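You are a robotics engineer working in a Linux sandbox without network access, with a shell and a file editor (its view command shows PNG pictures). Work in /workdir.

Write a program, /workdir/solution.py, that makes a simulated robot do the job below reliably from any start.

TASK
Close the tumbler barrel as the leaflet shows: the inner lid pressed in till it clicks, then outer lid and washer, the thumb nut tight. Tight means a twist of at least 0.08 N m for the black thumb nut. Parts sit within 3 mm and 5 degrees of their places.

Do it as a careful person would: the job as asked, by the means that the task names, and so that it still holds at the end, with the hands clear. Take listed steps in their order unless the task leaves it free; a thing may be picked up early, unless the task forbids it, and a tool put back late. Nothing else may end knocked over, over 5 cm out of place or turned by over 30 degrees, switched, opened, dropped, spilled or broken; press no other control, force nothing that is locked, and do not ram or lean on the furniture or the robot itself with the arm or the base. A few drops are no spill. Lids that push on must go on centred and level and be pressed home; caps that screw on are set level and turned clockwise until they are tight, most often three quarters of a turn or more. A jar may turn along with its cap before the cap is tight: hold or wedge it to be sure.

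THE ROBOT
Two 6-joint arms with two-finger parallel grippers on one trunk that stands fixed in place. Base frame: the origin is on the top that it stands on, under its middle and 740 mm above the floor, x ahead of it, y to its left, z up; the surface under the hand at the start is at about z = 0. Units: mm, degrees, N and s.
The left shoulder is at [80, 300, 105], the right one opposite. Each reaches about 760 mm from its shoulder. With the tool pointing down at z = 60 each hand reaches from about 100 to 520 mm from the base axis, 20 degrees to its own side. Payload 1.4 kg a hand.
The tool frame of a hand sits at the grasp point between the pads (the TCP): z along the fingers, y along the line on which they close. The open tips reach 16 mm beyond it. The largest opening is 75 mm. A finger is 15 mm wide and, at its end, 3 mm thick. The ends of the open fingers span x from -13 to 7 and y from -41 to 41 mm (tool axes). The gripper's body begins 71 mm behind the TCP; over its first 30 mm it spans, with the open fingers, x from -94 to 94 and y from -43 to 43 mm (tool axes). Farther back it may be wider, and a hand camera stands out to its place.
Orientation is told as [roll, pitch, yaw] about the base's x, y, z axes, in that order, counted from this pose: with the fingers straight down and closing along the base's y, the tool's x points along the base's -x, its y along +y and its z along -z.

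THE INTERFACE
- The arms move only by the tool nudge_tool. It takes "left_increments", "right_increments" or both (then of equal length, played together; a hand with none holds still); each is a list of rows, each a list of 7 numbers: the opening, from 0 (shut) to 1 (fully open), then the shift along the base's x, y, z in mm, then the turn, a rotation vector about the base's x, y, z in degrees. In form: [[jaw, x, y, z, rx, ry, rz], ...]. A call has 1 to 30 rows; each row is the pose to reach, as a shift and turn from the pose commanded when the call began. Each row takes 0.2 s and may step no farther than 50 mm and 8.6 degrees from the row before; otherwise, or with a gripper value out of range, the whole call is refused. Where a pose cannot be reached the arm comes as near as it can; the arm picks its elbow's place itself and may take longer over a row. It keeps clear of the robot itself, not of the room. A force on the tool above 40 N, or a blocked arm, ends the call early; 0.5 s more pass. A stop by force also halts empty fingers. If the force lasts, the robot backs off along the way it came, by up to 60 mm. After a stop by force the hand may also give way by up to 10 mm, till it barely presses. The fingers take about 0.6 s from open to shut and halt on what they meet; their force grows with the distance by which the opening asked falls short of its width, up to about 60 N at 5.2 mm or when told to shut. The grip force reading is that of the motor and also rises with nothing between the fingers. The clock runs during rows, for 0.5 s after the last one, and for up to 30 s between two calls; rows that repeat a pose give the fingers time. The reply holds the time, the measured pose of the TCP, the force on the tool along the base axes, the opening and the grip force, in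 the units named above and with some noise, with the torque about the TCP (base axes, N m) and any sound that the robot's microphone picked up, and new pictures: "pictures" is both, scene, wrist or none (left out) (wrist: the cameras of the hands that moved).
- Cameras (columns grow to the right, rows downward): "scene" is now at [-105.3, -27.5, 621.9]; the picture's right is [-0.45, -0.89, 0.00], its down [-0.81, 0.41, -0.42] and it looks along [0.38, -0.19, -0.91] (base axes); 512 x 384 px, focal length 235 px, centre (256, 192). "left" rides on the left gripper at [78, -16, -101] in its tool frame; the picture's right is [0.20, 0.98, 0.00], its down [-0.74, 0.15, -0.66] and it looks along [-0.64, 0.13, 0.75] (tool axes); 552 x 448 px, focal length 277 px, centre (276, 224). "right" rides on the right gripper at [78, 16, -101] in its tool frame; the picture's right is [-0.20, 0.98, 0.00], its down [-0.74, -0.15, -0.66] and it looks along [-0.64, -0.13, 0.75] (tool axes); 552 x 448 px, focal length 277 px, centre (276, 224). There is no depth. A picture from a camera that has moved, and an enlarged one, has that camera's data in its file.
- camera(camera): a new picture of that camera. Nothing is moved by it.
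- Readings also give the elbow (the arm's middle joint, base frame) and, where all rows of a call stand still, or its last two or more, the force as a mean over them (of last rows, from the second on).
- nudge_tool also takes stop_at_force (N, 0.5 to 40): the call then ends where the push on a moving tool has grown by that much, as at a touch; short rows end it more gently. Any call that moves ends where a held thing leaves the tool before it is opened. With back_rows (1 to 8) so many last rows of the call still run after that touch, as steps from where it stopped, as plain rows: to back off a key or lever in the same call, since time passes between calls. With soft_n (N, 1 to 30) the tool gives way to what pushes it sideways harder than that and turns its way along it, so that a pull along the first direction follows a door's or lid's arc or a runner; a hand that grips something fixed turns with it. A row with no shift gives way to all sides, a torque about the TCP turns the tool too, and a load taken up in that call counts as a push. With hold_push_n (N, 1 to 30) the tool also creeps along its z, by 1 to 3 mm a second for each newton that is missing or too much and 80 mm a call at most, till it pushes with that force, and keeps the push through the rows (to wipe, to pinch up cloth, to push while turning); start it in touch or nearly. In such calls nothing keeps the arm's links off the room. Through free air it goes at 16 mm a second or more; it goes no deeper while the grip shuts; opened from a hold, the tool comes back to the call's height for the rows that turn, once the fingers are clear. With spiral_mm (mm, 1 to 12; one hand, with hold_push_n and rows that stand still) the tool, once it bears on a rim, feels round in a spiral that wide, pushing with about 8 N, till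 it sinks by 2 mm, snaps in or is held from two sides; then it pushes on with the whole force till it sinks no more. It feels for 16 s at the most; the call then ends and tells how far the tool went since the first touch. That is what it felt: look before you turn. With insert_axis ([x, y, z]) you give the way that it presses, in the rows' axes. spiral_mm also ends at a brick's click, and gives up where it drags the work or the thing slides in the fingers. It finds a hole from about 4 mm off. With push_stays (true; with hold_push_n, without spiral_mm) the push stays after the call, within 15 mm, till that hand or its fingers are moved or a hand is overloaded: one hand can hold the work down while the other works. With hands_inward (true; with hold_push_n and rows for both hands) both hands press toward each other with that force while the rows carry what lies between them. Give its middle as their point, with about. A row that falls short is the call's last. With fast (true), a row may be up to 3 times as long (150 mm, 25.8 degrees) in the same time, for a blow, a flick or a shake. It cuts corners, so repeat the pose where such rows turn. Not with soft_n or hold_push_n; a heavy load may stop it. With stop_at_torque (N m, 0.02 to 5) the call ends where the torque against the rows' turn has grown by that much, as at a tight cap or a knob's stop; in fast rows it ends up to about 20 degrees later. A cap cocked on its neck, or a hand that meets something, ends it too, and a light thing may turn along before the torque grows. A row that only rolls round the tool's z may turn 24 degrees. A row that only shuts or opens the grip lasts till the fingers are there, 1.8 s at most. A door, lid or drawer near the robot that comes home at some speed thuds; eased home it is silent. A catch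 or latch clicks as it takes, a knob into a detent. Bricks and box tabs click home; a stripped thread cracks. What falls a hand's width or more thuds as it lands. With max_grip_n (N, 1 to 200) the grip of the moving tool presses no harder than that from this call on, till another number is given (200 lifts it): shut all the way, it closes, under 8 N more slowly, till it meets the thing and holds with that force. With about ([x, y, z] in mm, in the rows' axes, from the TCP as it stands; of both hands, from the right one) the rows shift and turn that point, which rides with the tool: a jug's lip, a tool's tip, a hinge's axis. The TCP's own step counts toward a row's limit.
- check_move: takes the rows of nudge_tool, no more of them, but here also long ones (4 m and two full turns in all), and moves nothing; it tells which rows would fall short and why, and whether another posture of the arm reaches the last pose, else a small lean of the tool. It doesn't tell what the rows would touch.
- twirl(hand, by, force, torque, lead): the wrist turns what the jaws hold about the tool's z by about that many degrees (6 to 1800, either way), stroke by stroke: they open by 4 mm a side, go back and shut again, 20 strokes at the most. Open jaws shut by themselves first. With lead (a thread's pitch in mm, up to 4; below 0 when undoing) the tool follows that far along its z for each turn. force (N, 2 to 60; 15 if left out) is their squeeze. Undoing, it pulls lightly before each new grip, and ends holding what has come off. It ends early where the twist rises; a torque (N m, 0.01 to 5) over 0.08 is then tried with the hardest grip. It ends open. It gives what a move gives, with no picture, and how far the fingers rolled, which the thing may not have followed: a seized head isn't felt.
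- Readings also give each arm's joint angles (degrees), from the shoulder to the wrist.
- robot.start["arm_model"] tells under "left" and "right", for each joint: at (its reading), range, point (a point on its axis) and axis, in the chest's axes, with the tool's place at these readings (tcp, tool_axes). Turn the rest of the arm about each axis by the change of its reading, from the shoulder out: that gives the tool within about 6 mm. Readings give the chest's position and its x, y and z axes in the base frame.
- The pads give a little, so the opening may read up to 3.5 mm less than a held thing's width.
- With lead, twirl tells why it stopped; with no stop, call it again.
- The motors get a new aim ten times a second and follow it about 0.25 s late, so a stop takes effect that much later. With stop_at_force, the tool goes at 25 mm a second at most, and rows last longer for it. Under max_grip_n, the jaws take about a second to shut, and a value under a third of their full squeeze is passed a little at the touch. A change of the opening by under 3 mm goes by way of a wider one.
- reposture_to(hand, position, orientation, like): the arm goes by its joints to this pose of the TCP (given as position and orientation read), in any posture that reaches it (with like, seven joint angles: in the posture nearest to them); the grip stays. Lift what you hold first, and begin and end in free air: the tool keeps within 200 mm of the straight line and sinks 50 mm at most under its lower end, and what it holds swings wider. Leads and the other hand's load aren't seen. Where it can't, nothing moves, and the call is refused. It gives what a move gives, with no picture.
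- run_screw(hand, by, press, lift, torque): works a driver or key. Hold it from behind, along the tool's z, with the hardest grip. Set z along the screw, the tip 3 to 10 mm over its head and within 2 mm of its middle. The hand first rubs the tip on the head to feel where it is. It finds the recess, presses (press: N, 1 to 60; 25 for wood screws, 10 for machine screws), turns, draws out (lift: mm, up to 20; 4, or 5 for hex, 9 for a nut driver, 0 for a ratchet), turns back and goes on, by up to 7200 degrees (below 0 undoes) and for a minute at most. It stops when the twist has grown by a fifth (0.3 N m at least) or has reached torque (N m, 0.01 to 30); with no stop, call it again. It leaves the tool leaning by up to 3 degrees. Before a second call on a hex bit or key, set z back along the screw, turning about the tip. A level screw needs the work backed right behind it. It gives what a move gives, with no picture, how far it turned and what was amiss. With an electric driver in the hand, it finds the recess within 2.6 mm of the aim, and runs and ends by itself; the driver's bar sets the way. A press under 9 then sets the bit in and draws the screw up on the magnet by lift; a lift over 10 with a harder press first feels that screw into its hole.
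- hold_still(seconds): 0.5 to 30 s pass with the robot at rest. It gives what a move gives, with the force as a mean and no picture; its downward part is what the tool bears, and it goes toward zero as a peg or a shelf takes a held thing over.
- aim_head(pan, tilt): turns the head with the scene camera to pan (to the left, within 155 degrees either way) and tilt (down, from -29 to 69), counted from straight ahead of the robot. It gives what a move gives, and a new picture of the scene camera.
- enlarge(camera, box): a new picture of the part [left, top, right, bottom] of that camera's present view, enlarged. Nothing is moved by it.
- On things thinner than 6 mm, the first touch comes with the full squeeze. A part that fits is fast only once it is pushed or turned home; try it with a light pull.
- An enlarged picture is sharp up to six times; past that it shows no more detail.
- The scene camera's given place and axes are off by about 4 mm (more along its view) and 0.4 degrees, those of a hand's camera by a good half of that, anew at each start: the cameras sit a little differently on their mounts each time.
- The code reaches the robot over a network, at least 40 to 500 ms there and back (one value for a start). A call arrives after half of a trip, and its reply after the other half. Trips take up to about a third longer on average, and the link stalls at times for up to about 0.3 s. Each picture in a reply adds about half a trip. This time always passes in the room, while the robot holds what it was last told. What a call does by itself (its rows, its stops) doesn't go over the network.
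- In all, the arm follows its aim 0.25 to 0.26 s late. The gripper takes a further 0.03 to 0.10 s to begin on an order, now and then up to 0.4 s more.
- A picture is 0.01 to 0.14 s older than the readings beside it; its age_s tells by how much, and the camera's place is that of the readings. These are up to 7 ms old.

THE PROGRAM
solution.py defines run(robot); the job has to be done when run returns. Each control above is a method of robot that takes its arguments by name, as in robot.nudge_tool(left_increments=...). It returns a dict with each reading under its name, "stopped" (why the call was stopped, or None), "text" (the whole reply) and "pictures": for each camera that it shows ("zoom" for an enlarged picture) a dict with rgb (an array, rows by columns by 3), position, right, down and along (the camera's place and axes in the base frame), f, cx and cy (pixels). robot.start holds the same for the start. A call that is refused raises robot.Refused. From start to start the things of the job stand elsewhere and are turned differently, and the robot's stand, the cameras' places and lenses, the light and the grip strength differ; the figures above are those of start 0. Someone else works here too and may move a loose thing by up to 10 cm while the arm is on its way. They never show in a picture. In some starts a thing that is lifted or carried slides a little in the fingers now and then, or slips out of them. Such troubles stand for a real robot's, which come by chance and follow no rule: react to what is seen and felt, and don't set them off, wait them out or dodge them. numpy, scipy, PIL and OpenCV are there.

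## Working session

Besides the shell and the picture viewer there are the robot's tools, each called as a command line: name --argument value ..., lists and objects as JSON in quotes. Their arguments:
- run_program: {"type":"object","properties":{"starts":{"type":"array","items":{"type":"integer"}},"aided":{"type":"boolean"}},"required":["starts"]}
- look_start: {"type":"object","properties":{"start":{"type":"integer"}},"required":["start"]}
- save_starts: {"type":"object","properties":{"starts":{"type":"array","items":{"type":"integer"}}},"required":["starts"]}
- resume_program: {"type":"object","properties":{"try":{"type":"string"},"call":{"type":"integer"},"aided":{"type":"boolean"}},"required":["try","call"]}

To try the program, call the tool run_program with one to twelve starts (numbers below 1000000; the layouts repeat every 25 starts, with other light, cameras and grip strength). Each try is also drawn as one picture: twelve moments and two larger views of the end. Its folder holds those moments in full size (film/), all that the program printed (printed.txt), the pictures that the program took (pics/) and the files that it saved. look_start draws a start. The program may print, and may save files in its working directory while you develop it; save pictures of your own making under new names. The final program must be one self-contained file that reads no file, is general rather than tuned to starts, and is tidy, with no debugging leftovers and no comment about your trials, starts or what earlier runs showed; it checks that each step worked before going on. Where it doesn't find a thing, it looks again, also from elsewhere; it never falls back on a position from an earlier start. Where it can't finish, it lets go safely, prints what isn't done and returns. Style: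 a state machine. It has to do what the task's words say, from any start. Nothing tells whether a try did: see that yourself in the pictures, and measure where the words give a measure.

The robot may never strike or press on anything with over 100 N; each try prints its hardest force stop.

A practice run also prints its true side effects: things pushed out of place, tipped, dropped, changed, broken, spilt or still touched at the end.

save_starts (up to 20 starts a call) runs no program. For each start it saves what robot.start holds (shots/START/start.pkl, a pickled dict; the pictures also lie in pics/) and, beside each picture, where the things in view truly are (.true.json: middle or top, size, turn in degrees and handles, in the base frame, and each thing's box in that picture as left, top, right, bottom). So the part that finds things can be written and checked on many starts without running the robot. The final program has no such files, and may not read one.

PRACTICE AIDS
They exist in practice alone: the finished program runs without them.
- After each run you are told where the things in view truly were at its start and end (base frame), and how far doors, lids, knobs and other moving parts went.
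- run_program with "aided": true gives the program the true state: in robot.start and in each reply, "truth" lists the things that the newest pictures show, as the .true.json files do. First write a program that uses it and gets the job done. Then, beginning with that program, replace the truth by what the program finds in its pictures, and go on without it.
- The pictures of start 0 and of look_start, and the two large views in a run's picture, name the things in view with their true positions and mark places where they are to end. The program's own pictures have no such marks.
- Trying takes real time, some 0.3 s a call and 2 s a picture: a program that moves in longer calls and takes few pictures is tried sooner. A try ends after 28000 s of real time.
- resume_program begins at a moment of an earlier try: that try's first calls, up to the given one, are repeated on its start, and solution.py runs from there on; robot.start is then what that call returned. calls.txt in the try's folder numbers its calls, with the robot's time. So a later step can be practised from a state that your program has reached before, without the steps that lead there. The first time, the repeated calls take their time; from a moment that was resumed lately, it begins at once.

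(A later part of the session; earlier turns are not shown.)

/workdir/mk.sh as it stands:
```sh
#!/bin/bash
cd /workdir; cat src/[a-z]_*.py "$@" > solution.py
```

```bash
cd /workdir && ./mk.sh && wc solution.py && ls src && cat src/a_head.py src/b_vision.py src/c_shapes.py
```

```text
  1919  12261 100776 solution.py
a_head.py
b_vision.py
c_shapes.py
d_kin.py
e_scene.py
f_room.py
g_arm.py
h_hand.py
i_job.py
from collections import namedtuple

import cv2
import numpy as np
from scipy.optimize import least_squares
from scipy.spatial.transform import Rotation

UP = np.array([0.0, 0.0, 1.0])
DOWN = np.diag([-1.0, 1.0, -1.0])       # tool axes with the fingers straight down


def unit(v):
    v = np.asarray(v, float)
    return v / max(np.linalg.norm(v), 1e-12)


def norm(v):
    return float(np.linalg.norm(v))


def turn(vector):
    """Rotation matrix of a rotation vector in degrees."""
    return Rotation.from_rotvec(np.radians(vector)).as_matrix()


def turn_vector(matrix):
    return np.degrees(Rotation.from_matrix(matrix).as_rotvec())


def angle(a, b):
    return float(np.degrees(np.arctan2(norm(np.cross(a, b)), np.dot(a, b))))


def swing(a, b):
    """The shortest rotation that takes direction a to direction b."""
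    return turn(unit(np.cross(a, b)) * angle(a, b))


def across(axis):
    """Two unit vectors at right angles to the axis and to each other."""
    u = unit(np.cross([0.0, 1.0, 0.0] if abs(axis[1]) < 0.9 else [1.0, 0.0, 0.0], axis))
    return u, np.cross(axis, u)


def wrap(degrees):
    return (degrees + 180.0) % 360.0 - 180.0


# ---------------------------------------------------------------- pictures

GREY = np.full(3, 1 / 3, np.float32)


class View:
    """A picture with its camera."""

    def __init__(self, picture):
        self.rgb = np.asarray(picture["rgb"])[:, :, :3].astype(np.float32)
        self.pos = np.array(picture["position"], float)
        axes = np.array([picture["right"], picture["down"], picture["along"]], float)
        self.axes = Rotation.from_matrix(axes).as_matrix()
        self.f = float(picture["f"])
        self.centre = np.array([picture["cx"], picture["cy"]], float) - 0.5
        self.size = np.array(self.rgb.shape[1::-1])
        self.blocked = np.zeros(self.rgb.shape[:2], np.uint8)
        self.cache = {}

    def project(self, points):
        local = (np.asarray(points, float) - self.pos) @ self.axes.T
        return local[..., :2] / np.maximum(local[..., 2:], 1.0) * self.f + self.centre

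    def depth(self, point):
        return float((np.asarray(point) - self.pos) @ self.axes[2])

    def scale(self, point):
        """Pixels per mm at a point."""
        return self.f / max(self.depth(point), 1.0)

    def ray(self, pixels):
        xy = (np.asarray(pixels, float) - self.centre) / self.f
        return np.concatenate([xy, np.ones_like(xy[..., :1])], -1) @ self.axes

    def on_level(self, pixels, z):
        ray = self.ray(pixels)
        return self.pos + ray * (z - self.pos[2]) / np.minimum(ray[..., 2:], -1e-3)

    def box(self, point, radius):
        """The part of the picture that holds a ball, or None if it is out of view."""
        pixels = self.project(np.asarray(point) + radius * np.vstack([self.axes, -self.axes]))
        middle = (pixels.min(0) + pixels.max(0)) / 2
        if self.depth(point) < 20 or (middle < 0).any() or (middle > self.size).any():
            return None
        half = self.size * np.clip((np.ptp(pixels, axis=0) / self.size).max(), 1 / 6, 1) / 2
        middle = np.clip(middle, half, self.size - half)
        return [int(round(x)) for x in (*(middle - half), *(middle + half))]

    def shows(self, pixels, margin=2):
        index = np.clip(np.rint(pixels), 0, self.size - 1).astype(int)
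        inside = ((pixels >= margin) & (pixels <= self.size - 1 - margin)).all(-1)
        return inside & (self.blocked[index[..., 1], index[..., 0]] == 0)

    def block(self, corners=(), balls=()):
        """Marks a convex body, given by its corners, and balls (x, y, z, radius) as not to be looked at."""
        if len(corners):
            cv2.fillConvexPoly(self.blocked, cv2.convexHull(np.rint(self.project(corners)).astype(np.int32)), 1)
        for ball in balls:
            if self.depth(ball[:3]) > ball[3]:
                centre = tuple(int(round(c)) for c in np.clip(self.project(ball[:3]), -1e5, 1e5))
                cv2.circle(self.blocked, centre, int(ball[3] * self.scale(ball[:3])), 1, -1)

    def blurred(self, sigma, low, high):
        """A blurred part of the picture that holds the pixels from low to high, and its top left corner."""
        patch, corner = self.cache.get(sigma, (self.rgb[:0, :0], low))
        if (low < corner).any() or (high > corner + patch.shape[1::-1]).any():
            corner, end = np.maximum(low - 30, 0), high + 30
            patch = cv2.GaussianBlur(self.rgb[corner[1]:end[1], corner[0]:end[0]], (0, 0), sigma)
            self.cache = dict([*self.cache.items()][-3:] + [(sigma, (patch, corner))])
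        return patch, corner

    def sample(self, pixels, sigma=0.7):
        flat = np.clip(np.asarray(pixels, np.float32).reshape(-1, 2), 0, self.size - 1)
        padded = np.resize(flat, ((len(flat) // 1024 + 1) * 1024, 2))
        patch, corner = self.blurred(round(sigma, 1), padded.min(0).astype(int), np.ceil(padded.max(0)).astype(int) + 1)
        out = cv2.remap(patch, (padded - corner).astype(np.float32).reshape(-1, 1024, 2), None, cv2.INTER_LINEAR,
                        borderMode=cv2.BORDER_REPLICATE)
        return out.reshape(-1, 3)[:len(flat)].reshape(np.shape(pixels)[:-1] + (3,))


def step_strength(kind, inside, outside):
    """How well the colour step across an edge agrees with the kind of edge, relative to the light."""
    step = outside - inside
    light = (outside + inside) @ GREY / 2 + 25.0
    if kind in ("any", "rim", "hole"):
        return np.sqrt(step ** 2 @ GREY) / light
    if kind in ("dark", "bright"):
        return step @ GREY / light * (1 if kind == "dark" else -1)
    if kind in ("brass", "to brass"):
        return step[..., 2] / light * (1 if kind == "brass" else -1)
    red = (step[..., 0] - step[..., 1]) / light
    if kind == "red":
        return -red + 0.15 * np.abs(step @ GREY) / light
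    if kind == "to red":
        return 0.7 * red - 0.4 * step[..., 1] / light
    warm = (step[..., 0] - step[..., 2]) / light
    return warm * (0.5 if kind == "to orange" else -0.5)


class Shape:
    """A round part. Rings are (radius, height, arc, kind of edge, weight); the arc is 'near', 'far' or
    'all' as seen by the camera. Sides are (radius, bottom, top, kind, weight); solids hide what is behind.
    The bulk is a stack of cylinders (radius, top). The face is (colour, inner radius, outer radius, height).
    Gleam gives the rings of a part whose face mirrors the light."""

    def __init__(self, name, bulk, rings, face=None, sides=(), solids=(), slack=0.45, grip=None, gleam=None):
        self.name, self.bulk, self.slack = name, bulk, slack
        self.looks = [self] + ([Shape(name, bulk, gleam, face)] if gleam else [])
        (self.radius, self.shoulder), self.grip = bulk[0], grip
        self.rings, self.face, self.sides, self.solids = list(rings), face, list(sides), list(solids)

    def outline(self, eye, density=1.0):
        """Edge points seen from `eye` (part's frame): points, points a bit outside, kinds, weights, edges."""
        bearing, distance = np.arctan2(eye[1], eye[0]), max(np.hypot(eye[0], eye[1]), 1e-6)
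        points, tangents, outward, kinds, weights, edges = [], [], [], [], [], []

        def add(p, t, o, kind, weight, edge):
            points.append(p), tangents.append(t), outward.append(o)
            kinds.extend([kind] * len(p)), weights.extend([weight] * len(p)), edges.extend([edge] * len(p))

        for edge, (r, z, arc, kind, weight) in enumerate(self.rings):
            count = max(int(density * (28 + 110 * r / self.radius)), 8)
            a = (np.arange(count) + 0.5) * 2 * np.pi / count
            facing = np.cos(a) - r / distance
            a = bearing + a[{"all": a >= 0, "near": facing > 0.06, "far": facing < -0.03}[arc]]
            radial = np.stack([np.cos(a), np.sin(a), 0 * a], 1)
            add(radial * r + UP * z, np.cross(UP, radial), radial, kind, weight, edge)
        for edge, (r, z0, z1, kind, weight) in enumerate(self.sides, len(self.rings)):
            if distance > 1.15 * r:
                z = np.linspace(z0, z1, max(int(density * 14), 3))
                for a in bearing + np.arccos(r / distance) * np.array([1, -1]):
                    radial = np.tile([np.cos(a), np.sin(a), 0.0], (len(z), 1))
                    add(radial * r + np.outer(z, UP), np.tile(UP, (len(z), 1)), radial, kind, weight, edge)
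        points = np.concatenate(points)
        seen = np.ones(len(points), bool)
        ray = eye - points
        for r, z0, z1 in self.solids:
            rise = np.where(np.abs(ray[:, 2]) < 1e-6, 1e-6, ray[:, 2])
            enter, leave = np.sort([(z0 + 0.3 - points[:, 2]) / rise, (z1 - 0.3 - points[:, 2]) / rise], 0)
            nearest = -(points[:, :2] * ray[:, :2]).sum(1) / np.maximum((ray[:, :2] ** 2).sum(1), 1e-9)
            t = np.clip(nearest, np.maximum(enter, 0), np.maximum(leave, 0))
            seen &= (leave <= 0) | (np.linalg.norm(points[:, :2] + ray[:, :2] * t[:, None], axis=1) > r - 0.3)
        return (points[seen], np.concatenate(tangents)[seen], np.concatenate(outward)[seen],
                np.array(kinds)[seen], np.array(weights)[seen], np.array(edges)[seen])


class Sighting:
    """Where a round part is: the middle of its foot, its axis, and how well the picture bears that out."""

    def __init__(self, foot, axis=UP, support=0.0, seen=1.0):
        self.foot, self.axis = np.array(foot, float), unit(axis)
        self.support, self.seen = support, seen

    def at(self, height):
        return self.foot + self.axis * height

    def moved(self, axes, origin):
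        return Sighting(axes @ self.foot + origin, axes @ self.axis, self.support, self.seen)

    def within(self, axes, origin):
        return self.moved(axes.T, -axes.T @ origin)


def edge_points(view, shape, pose, density=1.0):
    """The part's edges in the picture: points, pixels, outward normals, kinds, weights, edge numbers."""
    basis = np.array([*across(pose.axis), pose.axis])
    local, tangent, outward, kinds, weights, edges = shape.outline(basis @ (view.pos - pose.foot), density)
    points = pose.foot + local @ basis
    pixels = view.project(points)
    along = view.project(points + 0.1 * tangent @ basis) - pixels
    normals = along[:, ::-1] * [1, -1] / np.maximum(np.linalg.norm(along, axis=1, keepdims=True), 1e-9)
    normals *= np.sign((normals * (view.project(points + 0.1 * outward @ basis) - pixels)).sum(1))[:, None]
    return points, pixels, normals, kinds, weights, edges


def find_edges(view, pixels, normals, kinds, reach):
    """Along each normal the best edge within `reach` pixels: its offset and its strength."""
    sigma = max(0.8, reach / 9.0)
    pace = max(0.5, reach / 16.0)
    gap = max(int(round(1.1 * sigma / pace)), 1)
    count = int(np.ceil(reach / pace)) + gap + 1
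    offsets = np.arange(-count, count + 1) * pace
    line = pixels[:, None] + offsets[None, :, None] * normals[:, None]
    side = normals[:, None, ::-1] * [1.5, -1.5]
    colours = sum(view.sample(line + k * side, sigma) for k in (-1, 0, 1)) / 3
    strength = np.zeros((len(pixels), len(offsets) - 2 * gap))
    for kind in set(kinds):
        rows = kinds == kind
        strength[rows] = step_strength(kind, colours[rows, :-2 * gap], colours[rows, 2 * gap:])
    offsets = offsets[gap + 1:-gap - 1]
    left, middle, right = strength[:, :-2], strength[:, 1:-1], strength[:, 2:]
    merit = np.where((middle >= left) & (middle >= right) & (middle > 0), middle, 0.0)
    liking = merit * np.exp(-(offsets / reach) ** 2)
    for kind, order in (("rim", 1), ("hole", -1)):
        rows = kinds == kind
        passed = np.maximum.accumulate(merit[rows, ::order], 1)
        liking[rows, 1 if order > 0 else -2::order] *= np.exp(-(passed[:, :-1] / 0.06) ** 2) + 0.02
    best = liking.argmax(1)
    rows = np.arange(len(pixels))
    a, b, c = left[rows, best], middle[rows, best], right[rows, best]
    shift = np.clip(0.5 * (a - c) / np.minimum(a - 2 * b + c, -1e-9), -0.5, 0.5)
    return offsets[best] + shift * pace, merit[rows, best]


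def fit_shape(view, shape, pose, reach=4.0, tilt_doubt=10.0, height_doubt=30.0):
    """Draws the part's edges onto those of the picture, from `reach` mm off down to a pixel."""
    start, px = pose, view.scale(pose.foot)
    fine = max(2.0, shape.slack * px)
    steps = list(np.geomspace(max(reach * px, fine), fine, 7)) + [fine, fine]
    support = seen = 0.0
    for span in steps:
        points, pixels, normals, kinds, weights, _ = edge_points(view, shape, pose)
        shown = view.shows(pixels, 3)
        if shown.sum() < 15:
            return Sighting(pose.foot, pose.axis, 0.0, 0.0)
        seen = weights[shown].sum() / weights.sum()
        points, pixels, normals, kinds, weights = (x[shown] for x in (points, pixels, normals, kinds, weights))
        offset, strength = find_edges(view, pixels, normals, kinds, span)
        u, v = across(pose.axis)
        pivot = points.mean(0)
        moves = [np.tile(e, (len(points), 1)) for e in np.eye(3)]
        moves += [np.cross(np.radians(e), points - pivot) for e in (u, v)]
        jacobian = np.stack([((view.project(points + 0.01 * m) - pixels) * normals).sum(1) * 100 for m in moves], 1)
        lean = np.degrees(np.cross(pose.axis, start.axis))
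        prior = np.zeros((3, 5))
        prior[0, :3], prior[1, 3], prior[2, 4] = start.axis / height_doubt, 1 / tilt_doubt, 1 / tilt_doubt
        wanted = np.array([(start.foot - pose.foot) @ start.axis / height_doubt,
                           lean @ u / tilt_doubt, lean @ v / tilt_doubt])
        trust = weights * np.clip(strength / 0.12, 0, 1) / (0.5 * span) ** 2
        change = np.zeros(5)
        for width in (0.7, 0.4, 0.25, 0.2):
            w = trust / (1 + ((offset - jacobian @ change) / (width * span)) ** 2) ** 2
            change = np.linalg.solve((jacobian.T * w) @ jacobian + prior.T @ prior + 1e-4 * np.eye(5),
                                     (jacobian.T * w) @ offset + prior.T @ wanted)
        rotation = turn(change[3] * u + change[4] * v)
        pose = Sighting(pivot + rotation @ (pose.foot - pivot) + change[:3], rotation @ pose.axis)
        close = np.exp(-((offset - jacobian @ change) / (0.45 * fine)) ** 2)
        support = float((weights * close * np.clip(strength / 0.06, 0, 1)).sum() / weights.sum())
    return Sighting(pose.foot, pose.axis, support, seen)


def likely_places(view, shape, pose, spread, pace, count=3, rises=(0.0,)):
    """Slides the part's outline over its own level, `spread` mm each way; gives the best places."""
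    points, pixels, normals, kinds, weights, _ = edge_points(view, shape, pose, 0.45)
    sigma = max(0.8, 0.5 * pace * view.scale(pose.foot))
    u, v = across(pose.axis)
    grid = np.arange(-spread, spread + 0.01, pace)
    sight = unit(view.pos - pose.foot)
    shifts = (grid[:, None, None] * u + grid[None, :, None] * v).reshape(-1, 3)
    shifts = np.concatenate([shifts + sight * rise for rise in rises])
    pixels = view.project(points[None] + shifts[:, None])
    inside, outside, before, after = (view.sample(pixels + 1.2 * sigma * way, sigma) for way in
                                      (-normals, normals, normals[:, ::-1] * [1, -1], normals[:, ::-1] * [-1, 1]))
    strength = -step_strength("any", before, after)
    for kind in set(kinds):
        rows = kinds == kind
        strength[:, rows] += step_strength(kind, inside[:, rows], outside[:, rows])
    shown = view.shows(pixels) * weights
    score = (np.tanh(np.maximum(strength, -0.03) / 0.12) * shown).sum(1) / (0.7 * shown.sum(1) + 0.3 * weights.sum())
    places = []
    for _ in range(count):
        best = score.argmax()
        places.append(Sighting(pose.foot + shifts[best], pose.axis, float(score[best])))
        apart = np.cross(shifts - shifts[best], sight)
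        score[np.linalg.norm(apart, axis=1) < 2.5 * pace] = -9
    return places


def circle(pose, radius, height, count=24):
    u, v = across(pose.axis)
    a = np.arange(count)[:, None] * 2 * np.pi / count
    return pose.at(height) + radius * (np.cos(a) * u + np.sin(a) * v)


def right_colour(view, shape, pose):
    """Whether the part's face has the colour that it should have."""
    if shape.face is None:
        return True
    colour, inner, outer, height = shape.face
    pixels = view.project(np.concatenate([circle(pose, r, height) for r in np.linspace(inner, outer, 3)]))
    pixels = pixels[view.shows(pixels)]
    if len(pixels) < 6:
        return True
    red, green, blue = face = np.median(view.sample(pixels), 0)
    around = np.percentile(view.sample(view.project(circle(pose, shape.radius + 6, 0))).mean(-1), 70)
    tint = (face.max() - face.min()) / (face.mean() + 25)
    if colour == "black":
        return face.mean() < 0.75 * around and tint < 0.25
    if colour == "steel":
        return tint < 0.4
    return (red + green) / 2 - blue > 0.12 * face.mean() or face.mean() > max(around, 200)


def locate(view, shape, guess, spread, tilt_doubt=10.0, height_doubt=30.0, rises=(0.0,), any_colour=False):
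    """The part within `spread` mm of the guess. A part that may lean is also tried at steep angles."""
    pace = min(max(spread / 14, 0.8), 0.12 * shape.radius + 1)
    found = []
    for look in shape.looks:
        for place in (likely_places(view, look, guess, spread, pace, 3, rises) if spread > 1 else []) + [guess]:
            for _ in range(1 + (spread > 1)):
                place = fit_shape(view, look, place, max(1.5 * pace, 0.1 * shape.radius), tilt_doubt, height_doubt)
                if place.support > 0.75 and (any_colour or right_colour(view, shape, place)):
                    return place
                found.append(place)
    middle = max(found, key=lambda pose: pose.support).at(shape.shoulder / 2)
    if tilt_doubt > 15:
        for lean in (0.3, 0.8):
            for axis in circle(Sighting([0, 0, 0], guess.axis), lean, 1, 6):
                start = Sighting(middle - unit(axis) * shape.shoulder / 2, axis)
                start = likely_places(view, shape, start, 0.4 * shape.radius, pace, 1)[0]
                found.append(fit_shape(view, shape, start, 1.5 * pace + 1, tilt_doubt, height_doubt))
    found = [pose for pose in found if any_colour or right_colour(view, shape, pose)]
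    return max(found, key=lambda pose: pose.support * min(2 * pose.seen, 1), default=Sighting(guess.foot, guess.axis))


# ---------------------------------------------------------------- the parts

# How a part is taken: its width there, the height of the fingertips and of the approach above that, the squeeze,
# the most that the fingers may lean when they fit it, and how far from its axis they close.
Grip = namedtuple("Grip", "width tips rise force lean off", defaults=[0.0])
INNER = Shape("inner lid", [(36.5, 7), (9, 18), (3, 44)],
              rings=[(33.25, 6.7, "all", "to red", 1), (36.55, 5.5, "far", "red", 0.7), (36.4, 0.9, "near", "red", 0.4),
                     (9, 6.6, "near", "dark", 0.6), (9, 17.4, "near", "bright", 0.6)],
              face=("steel", 14, 29, 7), solids=[(9, 7, 18), (3.7, 18, 44)], grip=Grip(18, 8, 55, 40, 20))
OUTER = Shape("outer lid", [(45.5, 8), (14, 19)],
              rings=[(45.2, 7.7, "far", "rim", 1), (45.2, 7.9, "near", "rim", 1), (13.45, 18.9, "far", "rim", 0.4),
                     (13.5, 18.85, "near", "rim", 0.5), (3.95, 18.9, "all", "dark", 0.7)],
              face=("steel", 22, 41, 8), grip=Grip(28, 8.8, 40, 40, 28))
UPTURNED = Shape("outer lid", [(45.5, 19)],
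                 rings=[(45.4, 19.2, "far", "bright", 1), (45.2, 19, "near", "bright", 0.8), (43.2, 18.9, "far", "dark", 0.8),
                        (43.1, 13.7, "far", "bright", 0.6), (10.2, 12.9, "far", "any", 1), (10.2, 13.9, "near", "any", 1)],
                 face=("steel", 16, 38, 13), slack=0.6, grip=Grip(2.5, 12.5, 35, 25, 20, 44.2))
WASHER = Shape("washer", [(10, 2)],
               rings=[(10, 1.5, "far", "brass", 1), (10, 0.55, "near", "brass", 1),
                      (3.25, 1.3, "near", "to brass", 0.7), (3.3, 0.7, "far", "to brass", 0.7)],
               gleam=[(9.4, 2, "all", "bright", 1), (3.8, 2, "all", "dark", 1)],
               face=("brass", 5, 8, 2), grip=Grip(19.5, -2.0, 35, 25, 14))
NUT = Shape("thumb nut", [(14.4, 14)],
            rings=[(14.1, 13.4, "far", "dark", 1), (14.1, 4.5, "near", "dark", 1), (3.35, 13.6, "all", "dark", 0.7)],
            face=("black", 5, 11, 14), sides=[(14.1, 6, 12.5, "dark", 0.5)], slack=1.0, grip=Grip(27.5, 4.5, 40, 40, 20))
STUD_TIP = Shape("stud", [(2.1, 0)], rings=[(2.1, 0, "all", "rim", 1)], slack=0.3)
STUD_TOP = 112.0
# The height of each part's foot above the barrel's: where it belongs, and where it has to find its way in.
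SEAT = {INNER: 68.0, OUTER: 74.0, WASHER: 93.0, NUT: 95.0}
ENTRY = {INNER: 80.0, OUTER: 97.0, WASHER: STUD_TOP, NUT: STUD_TOP}


def seated(shape, count):
    """The first rings of a part, at its seat on the barrel."""
    return [(r, z + SEAT[shape], *rest) for r, z, *rest in shape.rings[:count]]


BAND = [(42, 1.6, "near", "dark", 0.4), (42.35, 25.3, "near", "orange", 1), (42.15, 49.5, "near", "to orange", 1)]
MOUTH = [(42, 78.5, "far", "dark", 1)]
BARREL = Shape("barrel", [(42, 80)], BAND + MOUTH + [(32, 67.7, "far", "dark", 0.5), (37, 78.2, "far", "dark", 0.3)],
               sides=[(42, 54, 78, "dark", 1)])
WITH_INNER = Shape("barrel", [(42, 80), (9, 85), (3, STUD_TOP)], BAND + MOUTH + seated(INNER, 1),
                   sides=BARREL.sides, solids=[(3.7, 85, STUD_TOP)])
WITH_OUTER = Shape("barrel", [(45.5, 82), (14, 95), (3, STUD_TOP)], BAND + seated(OUTER, 2), solids=[(45.5, 74, 82)])
CLOSED = Shape("barrel", [(45.5, 82), (14, STUD_TOP)], WITH_OUTER.rings, solids=WITH_OUTER.solids)
AFTER = {INNER: WITH_INNER, OUTER: WITH_OUTER, WASHER: WITH_OUTER, NUT: CLOSED}      # the barrel with each part on
```

```bash
cd /workdir && cat src/d_kin.py src/e_scene.py src/f_room.py
```

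```text
# ---------------------------------------------------------------- arm geometry

ARM_AXIS = {"left": np.array([60.0, 300.0, 0.0]), "right": np.array([60.0, -300.0, 0.0])}
SHOULDER = np.array([20.0, 0.0, 105.0])
UPPER_ARM, FOREARM, FOREARM_BEND, WRIST_LINK = 264.0, 252.25, 103.76, 74.0
WRIST_TO_TCP = np.array([44.0, 0.0, 166.3])
# Joints: bearing of the arm's plane, shoulder, elbow, wrist pitch, sideways lean, roll.
JOINT_LOW = np.array([-140.0, -60.0, 26.0, -85.0, -85.0, -116.0])
JOINT_HIGH = np.array([140.0, 112.0, 170.0, 87.0, 85.0, 116.0])


def spin(axis, degrees):
    """Rotation matrices about base axis 0, 1 or 2."""
    a = np.radians(np.asarray(degrees, float))
    i, j = (axis + 1) % 3, (axis + 2) % 3
    m = np.zeros(a.shape + (3, 3))
    m[..., axis, axis] = 1
    m[..., i, i] = m[..., j, j] = np.cos(a)
    m[..., j, i], m[..., i, j] = np.sin(a), -np.sin(a)
    return m


def forward(side, joints):
    """Tool axes, TCP, and the shoulder, elbow and wrist points, for one or many sets of joints."""
    q = np.moveaxis(np.asarray(joints, float), -1, 0)
    plane = spin(2, q[0])
    shoulder = ARM_AXIS[side] + plane @ SHOULDER
    elbow = shoulder + (plane @ spin(1, q[1]))[..., 2] * UPPER_ARM
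    wrist = elbow + (plane @ spin(1, q[1] + q[2] - FOREARM_BEND))[..., 0] * FOREARM
    link = plane @ spin(1, q[1] + q[2] + q[3] - 180)
    axes = link @ spin(0, q[4]) @ spin(2, q[5]) @ DOWN
    return axes, wrist - link[..., 2] * WRIST_LINK + axes @ WRIST_TO_TCP, (shoulder, elbow, wrist)


def inverse(side, axes, tcp):
    """Joints for one or many tool poses; NaN where the arm is too short."""
    centre = tcp - axes @ WRIST_TO_TCP - ARM_AXIS[side]
    bearing = np.degrees(np.arctan2(centre[..., 1], centre[..., 0]))
    m = spin(2, -bearing) @ axes @ DOWN
    pitch = np.arctan2(m[..., 0, 2], m[..., 2, 2])
    lean = -np.degrees(np.arcsin(np.clip(m[..., 1, 2], -1, 1)))
    roll = np.degrees(np.arctan2(m[..., 1, 0], m[..., 1, 1]))
    out = np.hypot(centre[..., 0], centre[..., 1]) + WRIST_LINK * np.sin(pitch) - SHOULDER[0]
    up = centre[..., 2] + WRIST_LINK * np.cos(pitch) - SHOULDER[2]
    span = np.hypot(out, up)
    with np.errstate(invalid="ignore", divide="ignore"):
        shoulder = np.arctan2(out, up) - np.arccos((UPPER_ARM ** 2 + span ** 2 - FOREARM ** 2) / (2 * UPPER_ARM * span))
    rise = np.degrees(np.arctan2(up - UPPER_ARM * np.cos(shoulder), out - UPPER_ARM * np.sin(shoulder)))
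    shoulder, arm = np.degrees(shoulder), FOREARM_BEND - rise
    return np.stack([bearing, shoulder, arm - shoulder, np.degrees(pitch) + 180 - arm, lean, roll], -1)


def joint_room(joints):
    """Degrees to the nearest joint limit; negative beyond it or out of reach."""
    return np.nan_to_num(np.minimum(joints - JOINT_LOW, JOINT_HIGH - joints).min(-1), nan=-99.0)


def hand_balls(side, opening):
    """Balls (x, y, z, radius) in the tool frame that cover the hand and its camera."""
    y, eye = opening / 2, 16 if side == "right" else -16
    finger = [(0, y + 2, 11, 5), (-2, y + 6, -6, 10), (-6, y + 12, -28, 16), (-10, y + 17, -52, 22),
              (-45, y + 17, -62, 22), (-70, y + 17, -66, 20), (-20, 25, -85, 25), (-68, 25, -85, 26)]
    body = [(-44, 0, -120, 36), (-44, 0, -165, 45), (-44, 0, -205, 45), (-80, 0, -110, 20),
            (15, eye / 2, -125, 12), (45, eye, -115, 12), (82, eye, -104, 21)]
    return np.array(finger + [(x, -y, z, r) for x, y, z, r in finger] + body, float)


# ---------------------------------------------------------------- finding things with the head camera

# Brightness of the leaflet's printed face in cells of 15 mm, from the top left.
LEAFLET_PRINT = np.array([[float(cell) for cell in row] for row in """
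    9887668878777766799999999999 9887777788877777789999999999 8899973689987768998766999868
    8999975899987779998777999878 8853369999889998767899999999 8610017997568997545799987999
    8500006984337997555899987999 8500016983336996444798877888 8511227984346987334787776778
    8610127984447987334887766777 7875578898678888756877766677 6688852799976888887767667788
    7888876898741478889986568888 8886799997553557889854445788 8887789897344447888644344588
    8876678886011117888543034588 8854568886111127888543234588 7843358886111127888644444688
    7853358888310148888864446888 6766677777766677777877677777""".split()], np.float32)
WORK_AREA = np.array([[-90.0, -590.0], [710.0, 410.0]])
BOARD_HALF, BOARD_TOP = np.array([115.0, 100.0]), 9.0
RIB_PLACE, RIB_TOP = np.array([50.0, 55.0]), 17.0      # the washer lies ready on a rib across the board


def grid(*ranges):
    return np.stack(np.meshgrid(*ranges, indexing="ij"), -1).reshape(-1, len(ranges))


def laid_out(points, places):
    """Points of a thing's own frame in the base frame, for each of its places (x, y, yaw)."""
    return np.einsum("nij,kj->nki", spin(2, places[:, 2]), points) + (places * [1, 1, 0])[:, None]


def best_place(score, places, pace):
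    """The place (x, y, yaw) that scores best among those given, refined by ever smaller steps."""
    scores = np.concatenate([score(chunk, True) for chunk in np.array_split(places, len(places) // 3000 + 1)])
    found = []
    for place in places[np.argsort(-scores)[:6]]:
        for size in (1, 0.6, 0.35, 0.2, 0.1, 0.05):
            near = place + grid(*[np.linspace(-1, 1, 5)] * 3) * pace * size
            fine = score(near, False)
            place = near[fine.argmax()]
        found.append((float(fine.max()), tuple(place)))
    merit, place = max(found)
    return np.array(place), merit


def find_leaflet(view):
    """The leaflet's place (x, y, yaw), or None."""
    def score(places, coarse):
        cell = 30.0 if coarse else 15.0
        wanted = cv2.resize(LEAFLET_PRINT, None, fx=15 / cell, fy=15 / cell, interpolation=cv2.INTER_AREA).ravel()
        up, sideways = grid(np.arange(300 - cell / 2, 0, -cell), np.arange(-210 + cell / 2, 210, cell)).T
        pixels = view.project(laid_out(np.stack([sideways, 0.5 * up - 96.5, 0.866 * up], 1), places))
        shown = view.shows(pixels)
        count = np.maximum(shown.sum(1, keepdims=True), 1)
        a, b = view.sample(pixels, view.f * cell / 1900).mean(-1) * shown, wanted * shown
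        a, b = ((x - x.sum(1, keepdims=True) / count) * shown for x in (a, b))
        return (a * b).sum(1) / np.sqrt((a * a).sum(1) * (b * b).sum(1) + 1e3) * np.sqrt(shown.mean(1))

    places = grid(np.arange(100, 700, 25.0), np.arange(-500, 500, 25.0), np.arange(-180, 180, 10.0))
    facing = (spin(2, places[:, 2])[:, :2, 1] * (places[:, :2] - view.pos[:2])).sum(1) > -100
    place, merit = best_place(score, places[facing], np.array([20.0, 20.0, 8.0]))
    return place if merit > 0.6 else None


def stitch(whole, tiles):
    """One sharp picture out of enlarged tiles, with the whole picture filling in around them."""
    gain = tiles[0]["f"] / whole["f"]
    rgb = cv2.resize(np.asarray(whole["rgb"], np.float32), None, fx=gain, fy=gain, interpolation=cv2.INTER_LINEAR)
    for tile in tiles:
        sharp = np.asarray(tile["rgb"], np.float32)
        left, top = (max(int(round(whole[c] * gain - tile[c])), 0) for c in ("cx", "cy"))
        region = rgb[top:top + sharp.shape[0], left:left + sharp.shape[1]]
        sharp = sharp[:region.shape[0], :region.shape[1]]
        region[:] = sharp * np.median((region + 1) / (cv2.GaussianBlur(sharp, (0, 0), gain / 2) + 1), (0, 1))
    return View(dict(whole, rgb=rgb, f=tiles[0]["f"], cx=whole["cx"] * gain, cy=whole["cy"] * gain))


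def find_board(view):
    """The wooden board's place (x, y, yaw), or None."""
    along = np.linspace(-0.85, 0.85, 7)
    outward = np.repeat([[1, 0], [-1, 0], [0, 1], [0, -1]], len(along), 0)
    edge = (outward + np.abs(outward[:, ::-1]) * np.tile(along, 4)[:, None]) * BOARD_HALF

    def warmth(places, offset):
        points = np.column_stack([edge + outward * offset, np.full(len(edge), BOARD_TOP - 2)])
        pixels = view.project(laid_out(points, places))
        colour = view.sample(pixels, max(0.4 * abs(offset), 1.0))
        return np.where(view.shows(pixels), (colour[..., 0] - colour[..., 2]) / (colour.mean(-1) + 25), np.nan)

    def score(places, coarse):
        steps = [warmth(places, -offset) - warmth(places, offset) for offset in ((16,) if coarse else (2.5, 6, 12))]
        return np.nan_to_num(np.clip(np.array(steps) / 0.3, -1, 1), nan=0.2).mean((0, 2))

    places = grid(*(np.arange(low + 60, high - 60, 16.0) for low, high in WORK_AREA.T), np.arange(0, 180, 10.0))
    place, merit = best_place(score, places, np.array([12.0, 12.0, 6.0]))
    return place if merit > 0.4 else None


def lean_doubt(shape):
    """How far a part may lean as it lies on the table."""
    return 0.3 if shape.grip is None else 10.0 if shape is WASHER else 20.0


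def candidates(view, shape, hints=()):
    """Sightings of what may be the part, at the hinted places or anywhere in the work area, the likeliest first."""
    places = []
    for x, y in grid(*(np.arange(low + 40, high, 80.0) for low, high in WORK_AREA.T)):
        pixels = view.project(grid(*[np.arange(-44, 45, 4.0)] * 2, [0]) + [x, y, 4])
        colours = view.sample(pixels[view.shows(pixels)], 1.5)
        if len(colours) > 20 and np.ptp(colours, axis=0).max() > 0.3 * np.median(colours):
            for look in shape.looks:
                places += likely_places(view, look, Sighting([x, y, 4]), 40, 0.08 * shape.radius + 1.4, 3)
    found = [locate(view, shape, Sighting(hint), 18, 10, 8) for hint in hints]
    found = [pose for pose in found if pose.support > 0.5]
    for place in sorted(places, key=lambda p: -p.support)[:12]:
        if all(norm((place.foot - other.foot)[:2]) > 0.7 * shape.radius for other in found):
            found.append(locate(view, shape, place, 0, min(lean_doubt(shape), 10 if found else 90), 8))
    return sorted(found, key=lambda pose: -pose.support * min(1.5 * pose.seen, 1))

# ---------------------------------------------------------------- what stands in the way

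POLE = (np.array([0.0, 0.0, 0.0]), np.array([-130.0, 0.0, 620.0]), 30.0)
BEHIND_POLE = np.array([[-300.0, 0, 300], [260, 2, 300]])       # an arm that reached through here would be trapped


def to_segment(points, a, b):
    along = np.clip(((points - a) * (b - a)).sum(-1) / ((b - a) ** 2).sum(-1), 0, 1)
    return np.linalg.norm(points - a - along[..., None] * (b - a), axis=-1)


def to_box(points, middle, half):
    over = np.abs(points - middle) - half
    return np.linalg.norm(np.maximum(over, 0), axis=-1) + np.minimum(over.max(-1), 0)


def to_post(points, foot, radius, top):
    """Distance to an upright cylinder."""
    out, up = np.hypot(points[..., 0] - foot[0], points[..., 1] - foot[1]) - radius, points[..., 2] - top
    return np.hypot(np.maximum(out, 0), np.maximum(up, 0)) + np.minimum(np.maximum(out, up), 0)


def own_frame(points, place):
    """Points in the frame of a thing at (x, y, yaw)."""
    return (points - place * [1, 1, 0]) @ spin(2, place[2])


class Stay:
    """What is known beforehand about a part for as long as it lies still: its place and lean, and their doubts."""

    def __init__(self, shape, pose, doubt, level):
        self.level = level
        self.values = np.r_[pose.at(shape.shoulder), 0, 0]
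        self.doubts = np.array([doubt, doubt, 0.4, 0.15, 0.15] if level else [doubt, doubt, 8, 30, 30])


class Room:
    """The things on the table, as far as they are known."""

    def __init__(self):
        self.leaflet = self.board = None
        self.parts, self.stays = {}, {}
        self.stale = set()              # parts that are no longer where they were last seen
        self.rib = None                 # where the washer lay
        self.misses = []                # places where a part was taken to be, and was not
        self.barrel = BARREL            # its shape with what has been put on it
        self.heard = ""

    @property
    def clicked(self):
        """Whether the inner lid has been heard to click in, and not to pop out again."""
        return self.heard.rfind("snap") > self.heard.rfind("pop")

    def rebuild(self, shape):
        """Notes that a part has become one with the barrel."""
        self.parts[shape], self.stays[shape] = self.parts.pop(self.barrel), self.stays.pop(self.barrel)
        self.barrel = shape

    def forget(self, shape):
        """Notes that a part is not where it was taken to be."""
        if shape is self.barrel:
            self.stale.add(shape)
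        else:
            self.misses.append((shape, self.parts.pop(shape).foot))

    def knows(self, shape):
        return shape in self.parts and shape not in self.stale or shape is OUTER and UPTURNED in self.parts

    def often_missed(self, shape, pose):
        return sum(missed is shape and norm(foot - pose.foot) < 15 for missed, foot in self.misses) > 1

    def on_barrel(self, pose):
        barrel = self.parts.get(self.barrel)
        return barrel is not None and pose.foot[2] > 50 and norm((pose.foot - barrel.foot)[:2]) < 55

    def put(self, shape, pose, doubt=50.0):
        """Notes a new resting place of a part."""
        past = float(self.past_board(pose.foot))
        flat = past < -0.6 * shape.radius - 6 or past > shape.radius + 6
        on_rib = shape is WASHER and self.on_rib(pose)
        ground = RIB_TOP if on_rib else self.ground(pose.foot)
        upright = angle(pose.axis, UP) < (25 if shape is WASHER else 5) and abs(pose.foot[2] - ground) < 6
        level = on_rib or flat and (upright or shape is self.barrel)
        if level:
            pose = Sighting([*pose.at(shape.shoulder / 2)[:2], ground], UP, pose.support)
        self.parts[shape], self.stays[shape] = pose, Stay(shape, pose, doubt, level)
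        self.stale.discard(shape)
        if on_rib:
            self.rib = pose.foot

    def update(self, shape, pose):
        """Notes a better measure of a part that has not been moved far."""
        if self.stays[shape].level and angle(pose.axis, UP) < 4:
            pose = Sighting(pose.at(shape.shoulder) - UP * shape.shoulder, UP, pose.support)
        self.parts[shape] = pose
        return pose

    def block_fixtures(self, view):
        """Hides the leaflet, the pole and the arms' feet in a picture."""
        if self.leaflet is not None:
            corners = [(x, y, z) for x in (-214, 214) for y, z in ((-98, 2), (55, 270), (98, 2))]
            view.block(laid_out(np.array(corners, float), self.leaflet[None])[0])
        view.block(balls=[(*(POLE[1] * t), 44 if t == 0 else 20) for t in np.linspace(0, 0.8, 40)])
        for axis in ARM_AXIS.values():
            view.block(axis + grid([-36, 36], [-98, 98], [4]), [(*axis[:2], z, 45) for z in (30, 70, 110)])

    def to_leaflet(self, points):
        if self.leaflet is None:
            return np.full(points.shape[:-1], 1e3)
        x, y, z = np.moveaxis(own_frame(points, self.leaflet), -1, 0)
        section = np.max([0.5 * z - 0.866 * (y + 96.5), 0.988 * (y - 98) + 0.155 * z, z - 266], 0)
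        return np.where(section > 0, np.hypot(section, np.maximum(np.abs(x) - 210, 0)),
                        np.maximum(section, np.abs(x) - 210))

    def past_board(self, points):
        """How far points lie outside the board's outline; negative inside."""
        if self.board is None:
            return np.full(np.shape(points)[:-1], 1e3)
        return to_box(own_frame(np.asarray(points), self.board)[..., :2], 0, BOARD_HALF)

    def ground(self, points):
        return np.where(self.past_board(points) < 0, BOARD_TOP, 0.0)

    def rested(self, shape, pose, eye):
        """Moves a sighting along the line of sight till the part rests on what is under it."""
        sight = pose.at(shape.shoulder) - eye
        for _ in range(2):
            under = np.concatenate([circle(pose, shape.radius * part, 0) for part in (0.3, 0.6, 0.9)])
            gap = np.sort(under[:, 2] - self.ground(under))[1]
            if shape is WASHER and self.on_rib(pose):
                gap = pose.foot[2] - RIB_TOP
            pose = Sighting(pose.foot - sight * gap / sight[2], pose.axis, pose.support, pose.seen)
        return pose

    def on_rib(self, pose):
        return (self.board is not None and pose.foot[2] < 2 * RIB_TOP
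                and norm(np.abs(own_frame(pose.foot, self.board)[:2]) - RIB_PLACE) < 20)

    def hints(self, shape):
        """Where a part is likely to lie."""
        if shape is not WASHER or self.board is None:
            return []
        return laid_out(grid(*np.outer(RIB_PLACE, [-1, 1]), [RIB_TOP]), self.board[None])[0]

    def could_lie(self, shape, pose):
        """Whether a sighting on the table is to be believed."""
        return (self.to_fixtures(pose.at(10)) > 0 and min(norm(pose.foot - axis) for axis in ARM_AXIS.values()) < 620
                and (shape is not WASHER or angle(pose.axis, UP) < 30) and not self.often_missed(shape, pose))

    def free_spots(self, shape):
        """Flat places between the things on the table where a part can be set down."""
        corners = [*ARM_AXIS.values(), *(part.foot for part in self.parts.values() if part.foot[2] < 50)]
        corners += list(laid_out(grid(*np.outer(BOARD_HALF, [-1, 1]), [0]), self.board[None])[0])
        corners += list(laid_out(grid([-210, 210], [-96], [0]), self.leaflet[None])[0])
        table = cv2.convexHull(np.array(corners, np.float32)[:, :2].copy())
        spots = grid(*(np.arange(low, high, 25.0) for low, high in WORK_AREA.T), [0])
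        spots[:, 2] = self.ground(spots)
        free = (np.abs(self.past_board(spots)) > shape.radius + 8) & (self.to_things(spots, (shape,)) > shape.radius + 18)
        return [spot for spot in spots[free] if cv2.pointPolygonTest(table, (spot[0], spot[1]), True) > shape.radius]

    def to_ground(self, points):
        over_board = np.hypot(np.maximum(self.past_board(points), 0), np.maximum(points[..., 2] - BOARD_TOP, 0))
        return np.minimum(points[..., 2], over_board)

    def to_fixtures(self, points):
        distance = np.minimum(self.to_leaflet(points), to_segment(points, *POLE[:2]) - POLE[2])
        distance = np.minimum(distance, to_post(points, POLE[0], 45, 120))
        distance = np.minimum(distance, to_box(points, *BEHIND_POLE))
        for axis in ARM_AXIS.values():
            distance = np.minimum(distance, to_post(points, axis, 45, 140))
            distance = np.minimum(distance, to_box(points, axis, [38, 100, 8]))
        return distance

    def to_things(self, points, ignore=()):
        distance = self.to_fixtures(points)
        if self.rib is not None and WASHER not in ignore:
            distance = np.minimum(distance, to_post(points, self.rib, 16, RIB_TOP))
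        for shape, part in self.parts.items():
            if shape not in ignore:
                for radius, top in shape.bulk:
                    rise = radius * np.hypot(*part.axis[:2])
                    distance = np.minimum(distance, to_post(points, part.at(top), radius, part.at(top)[2] + rise))
        return distance
```

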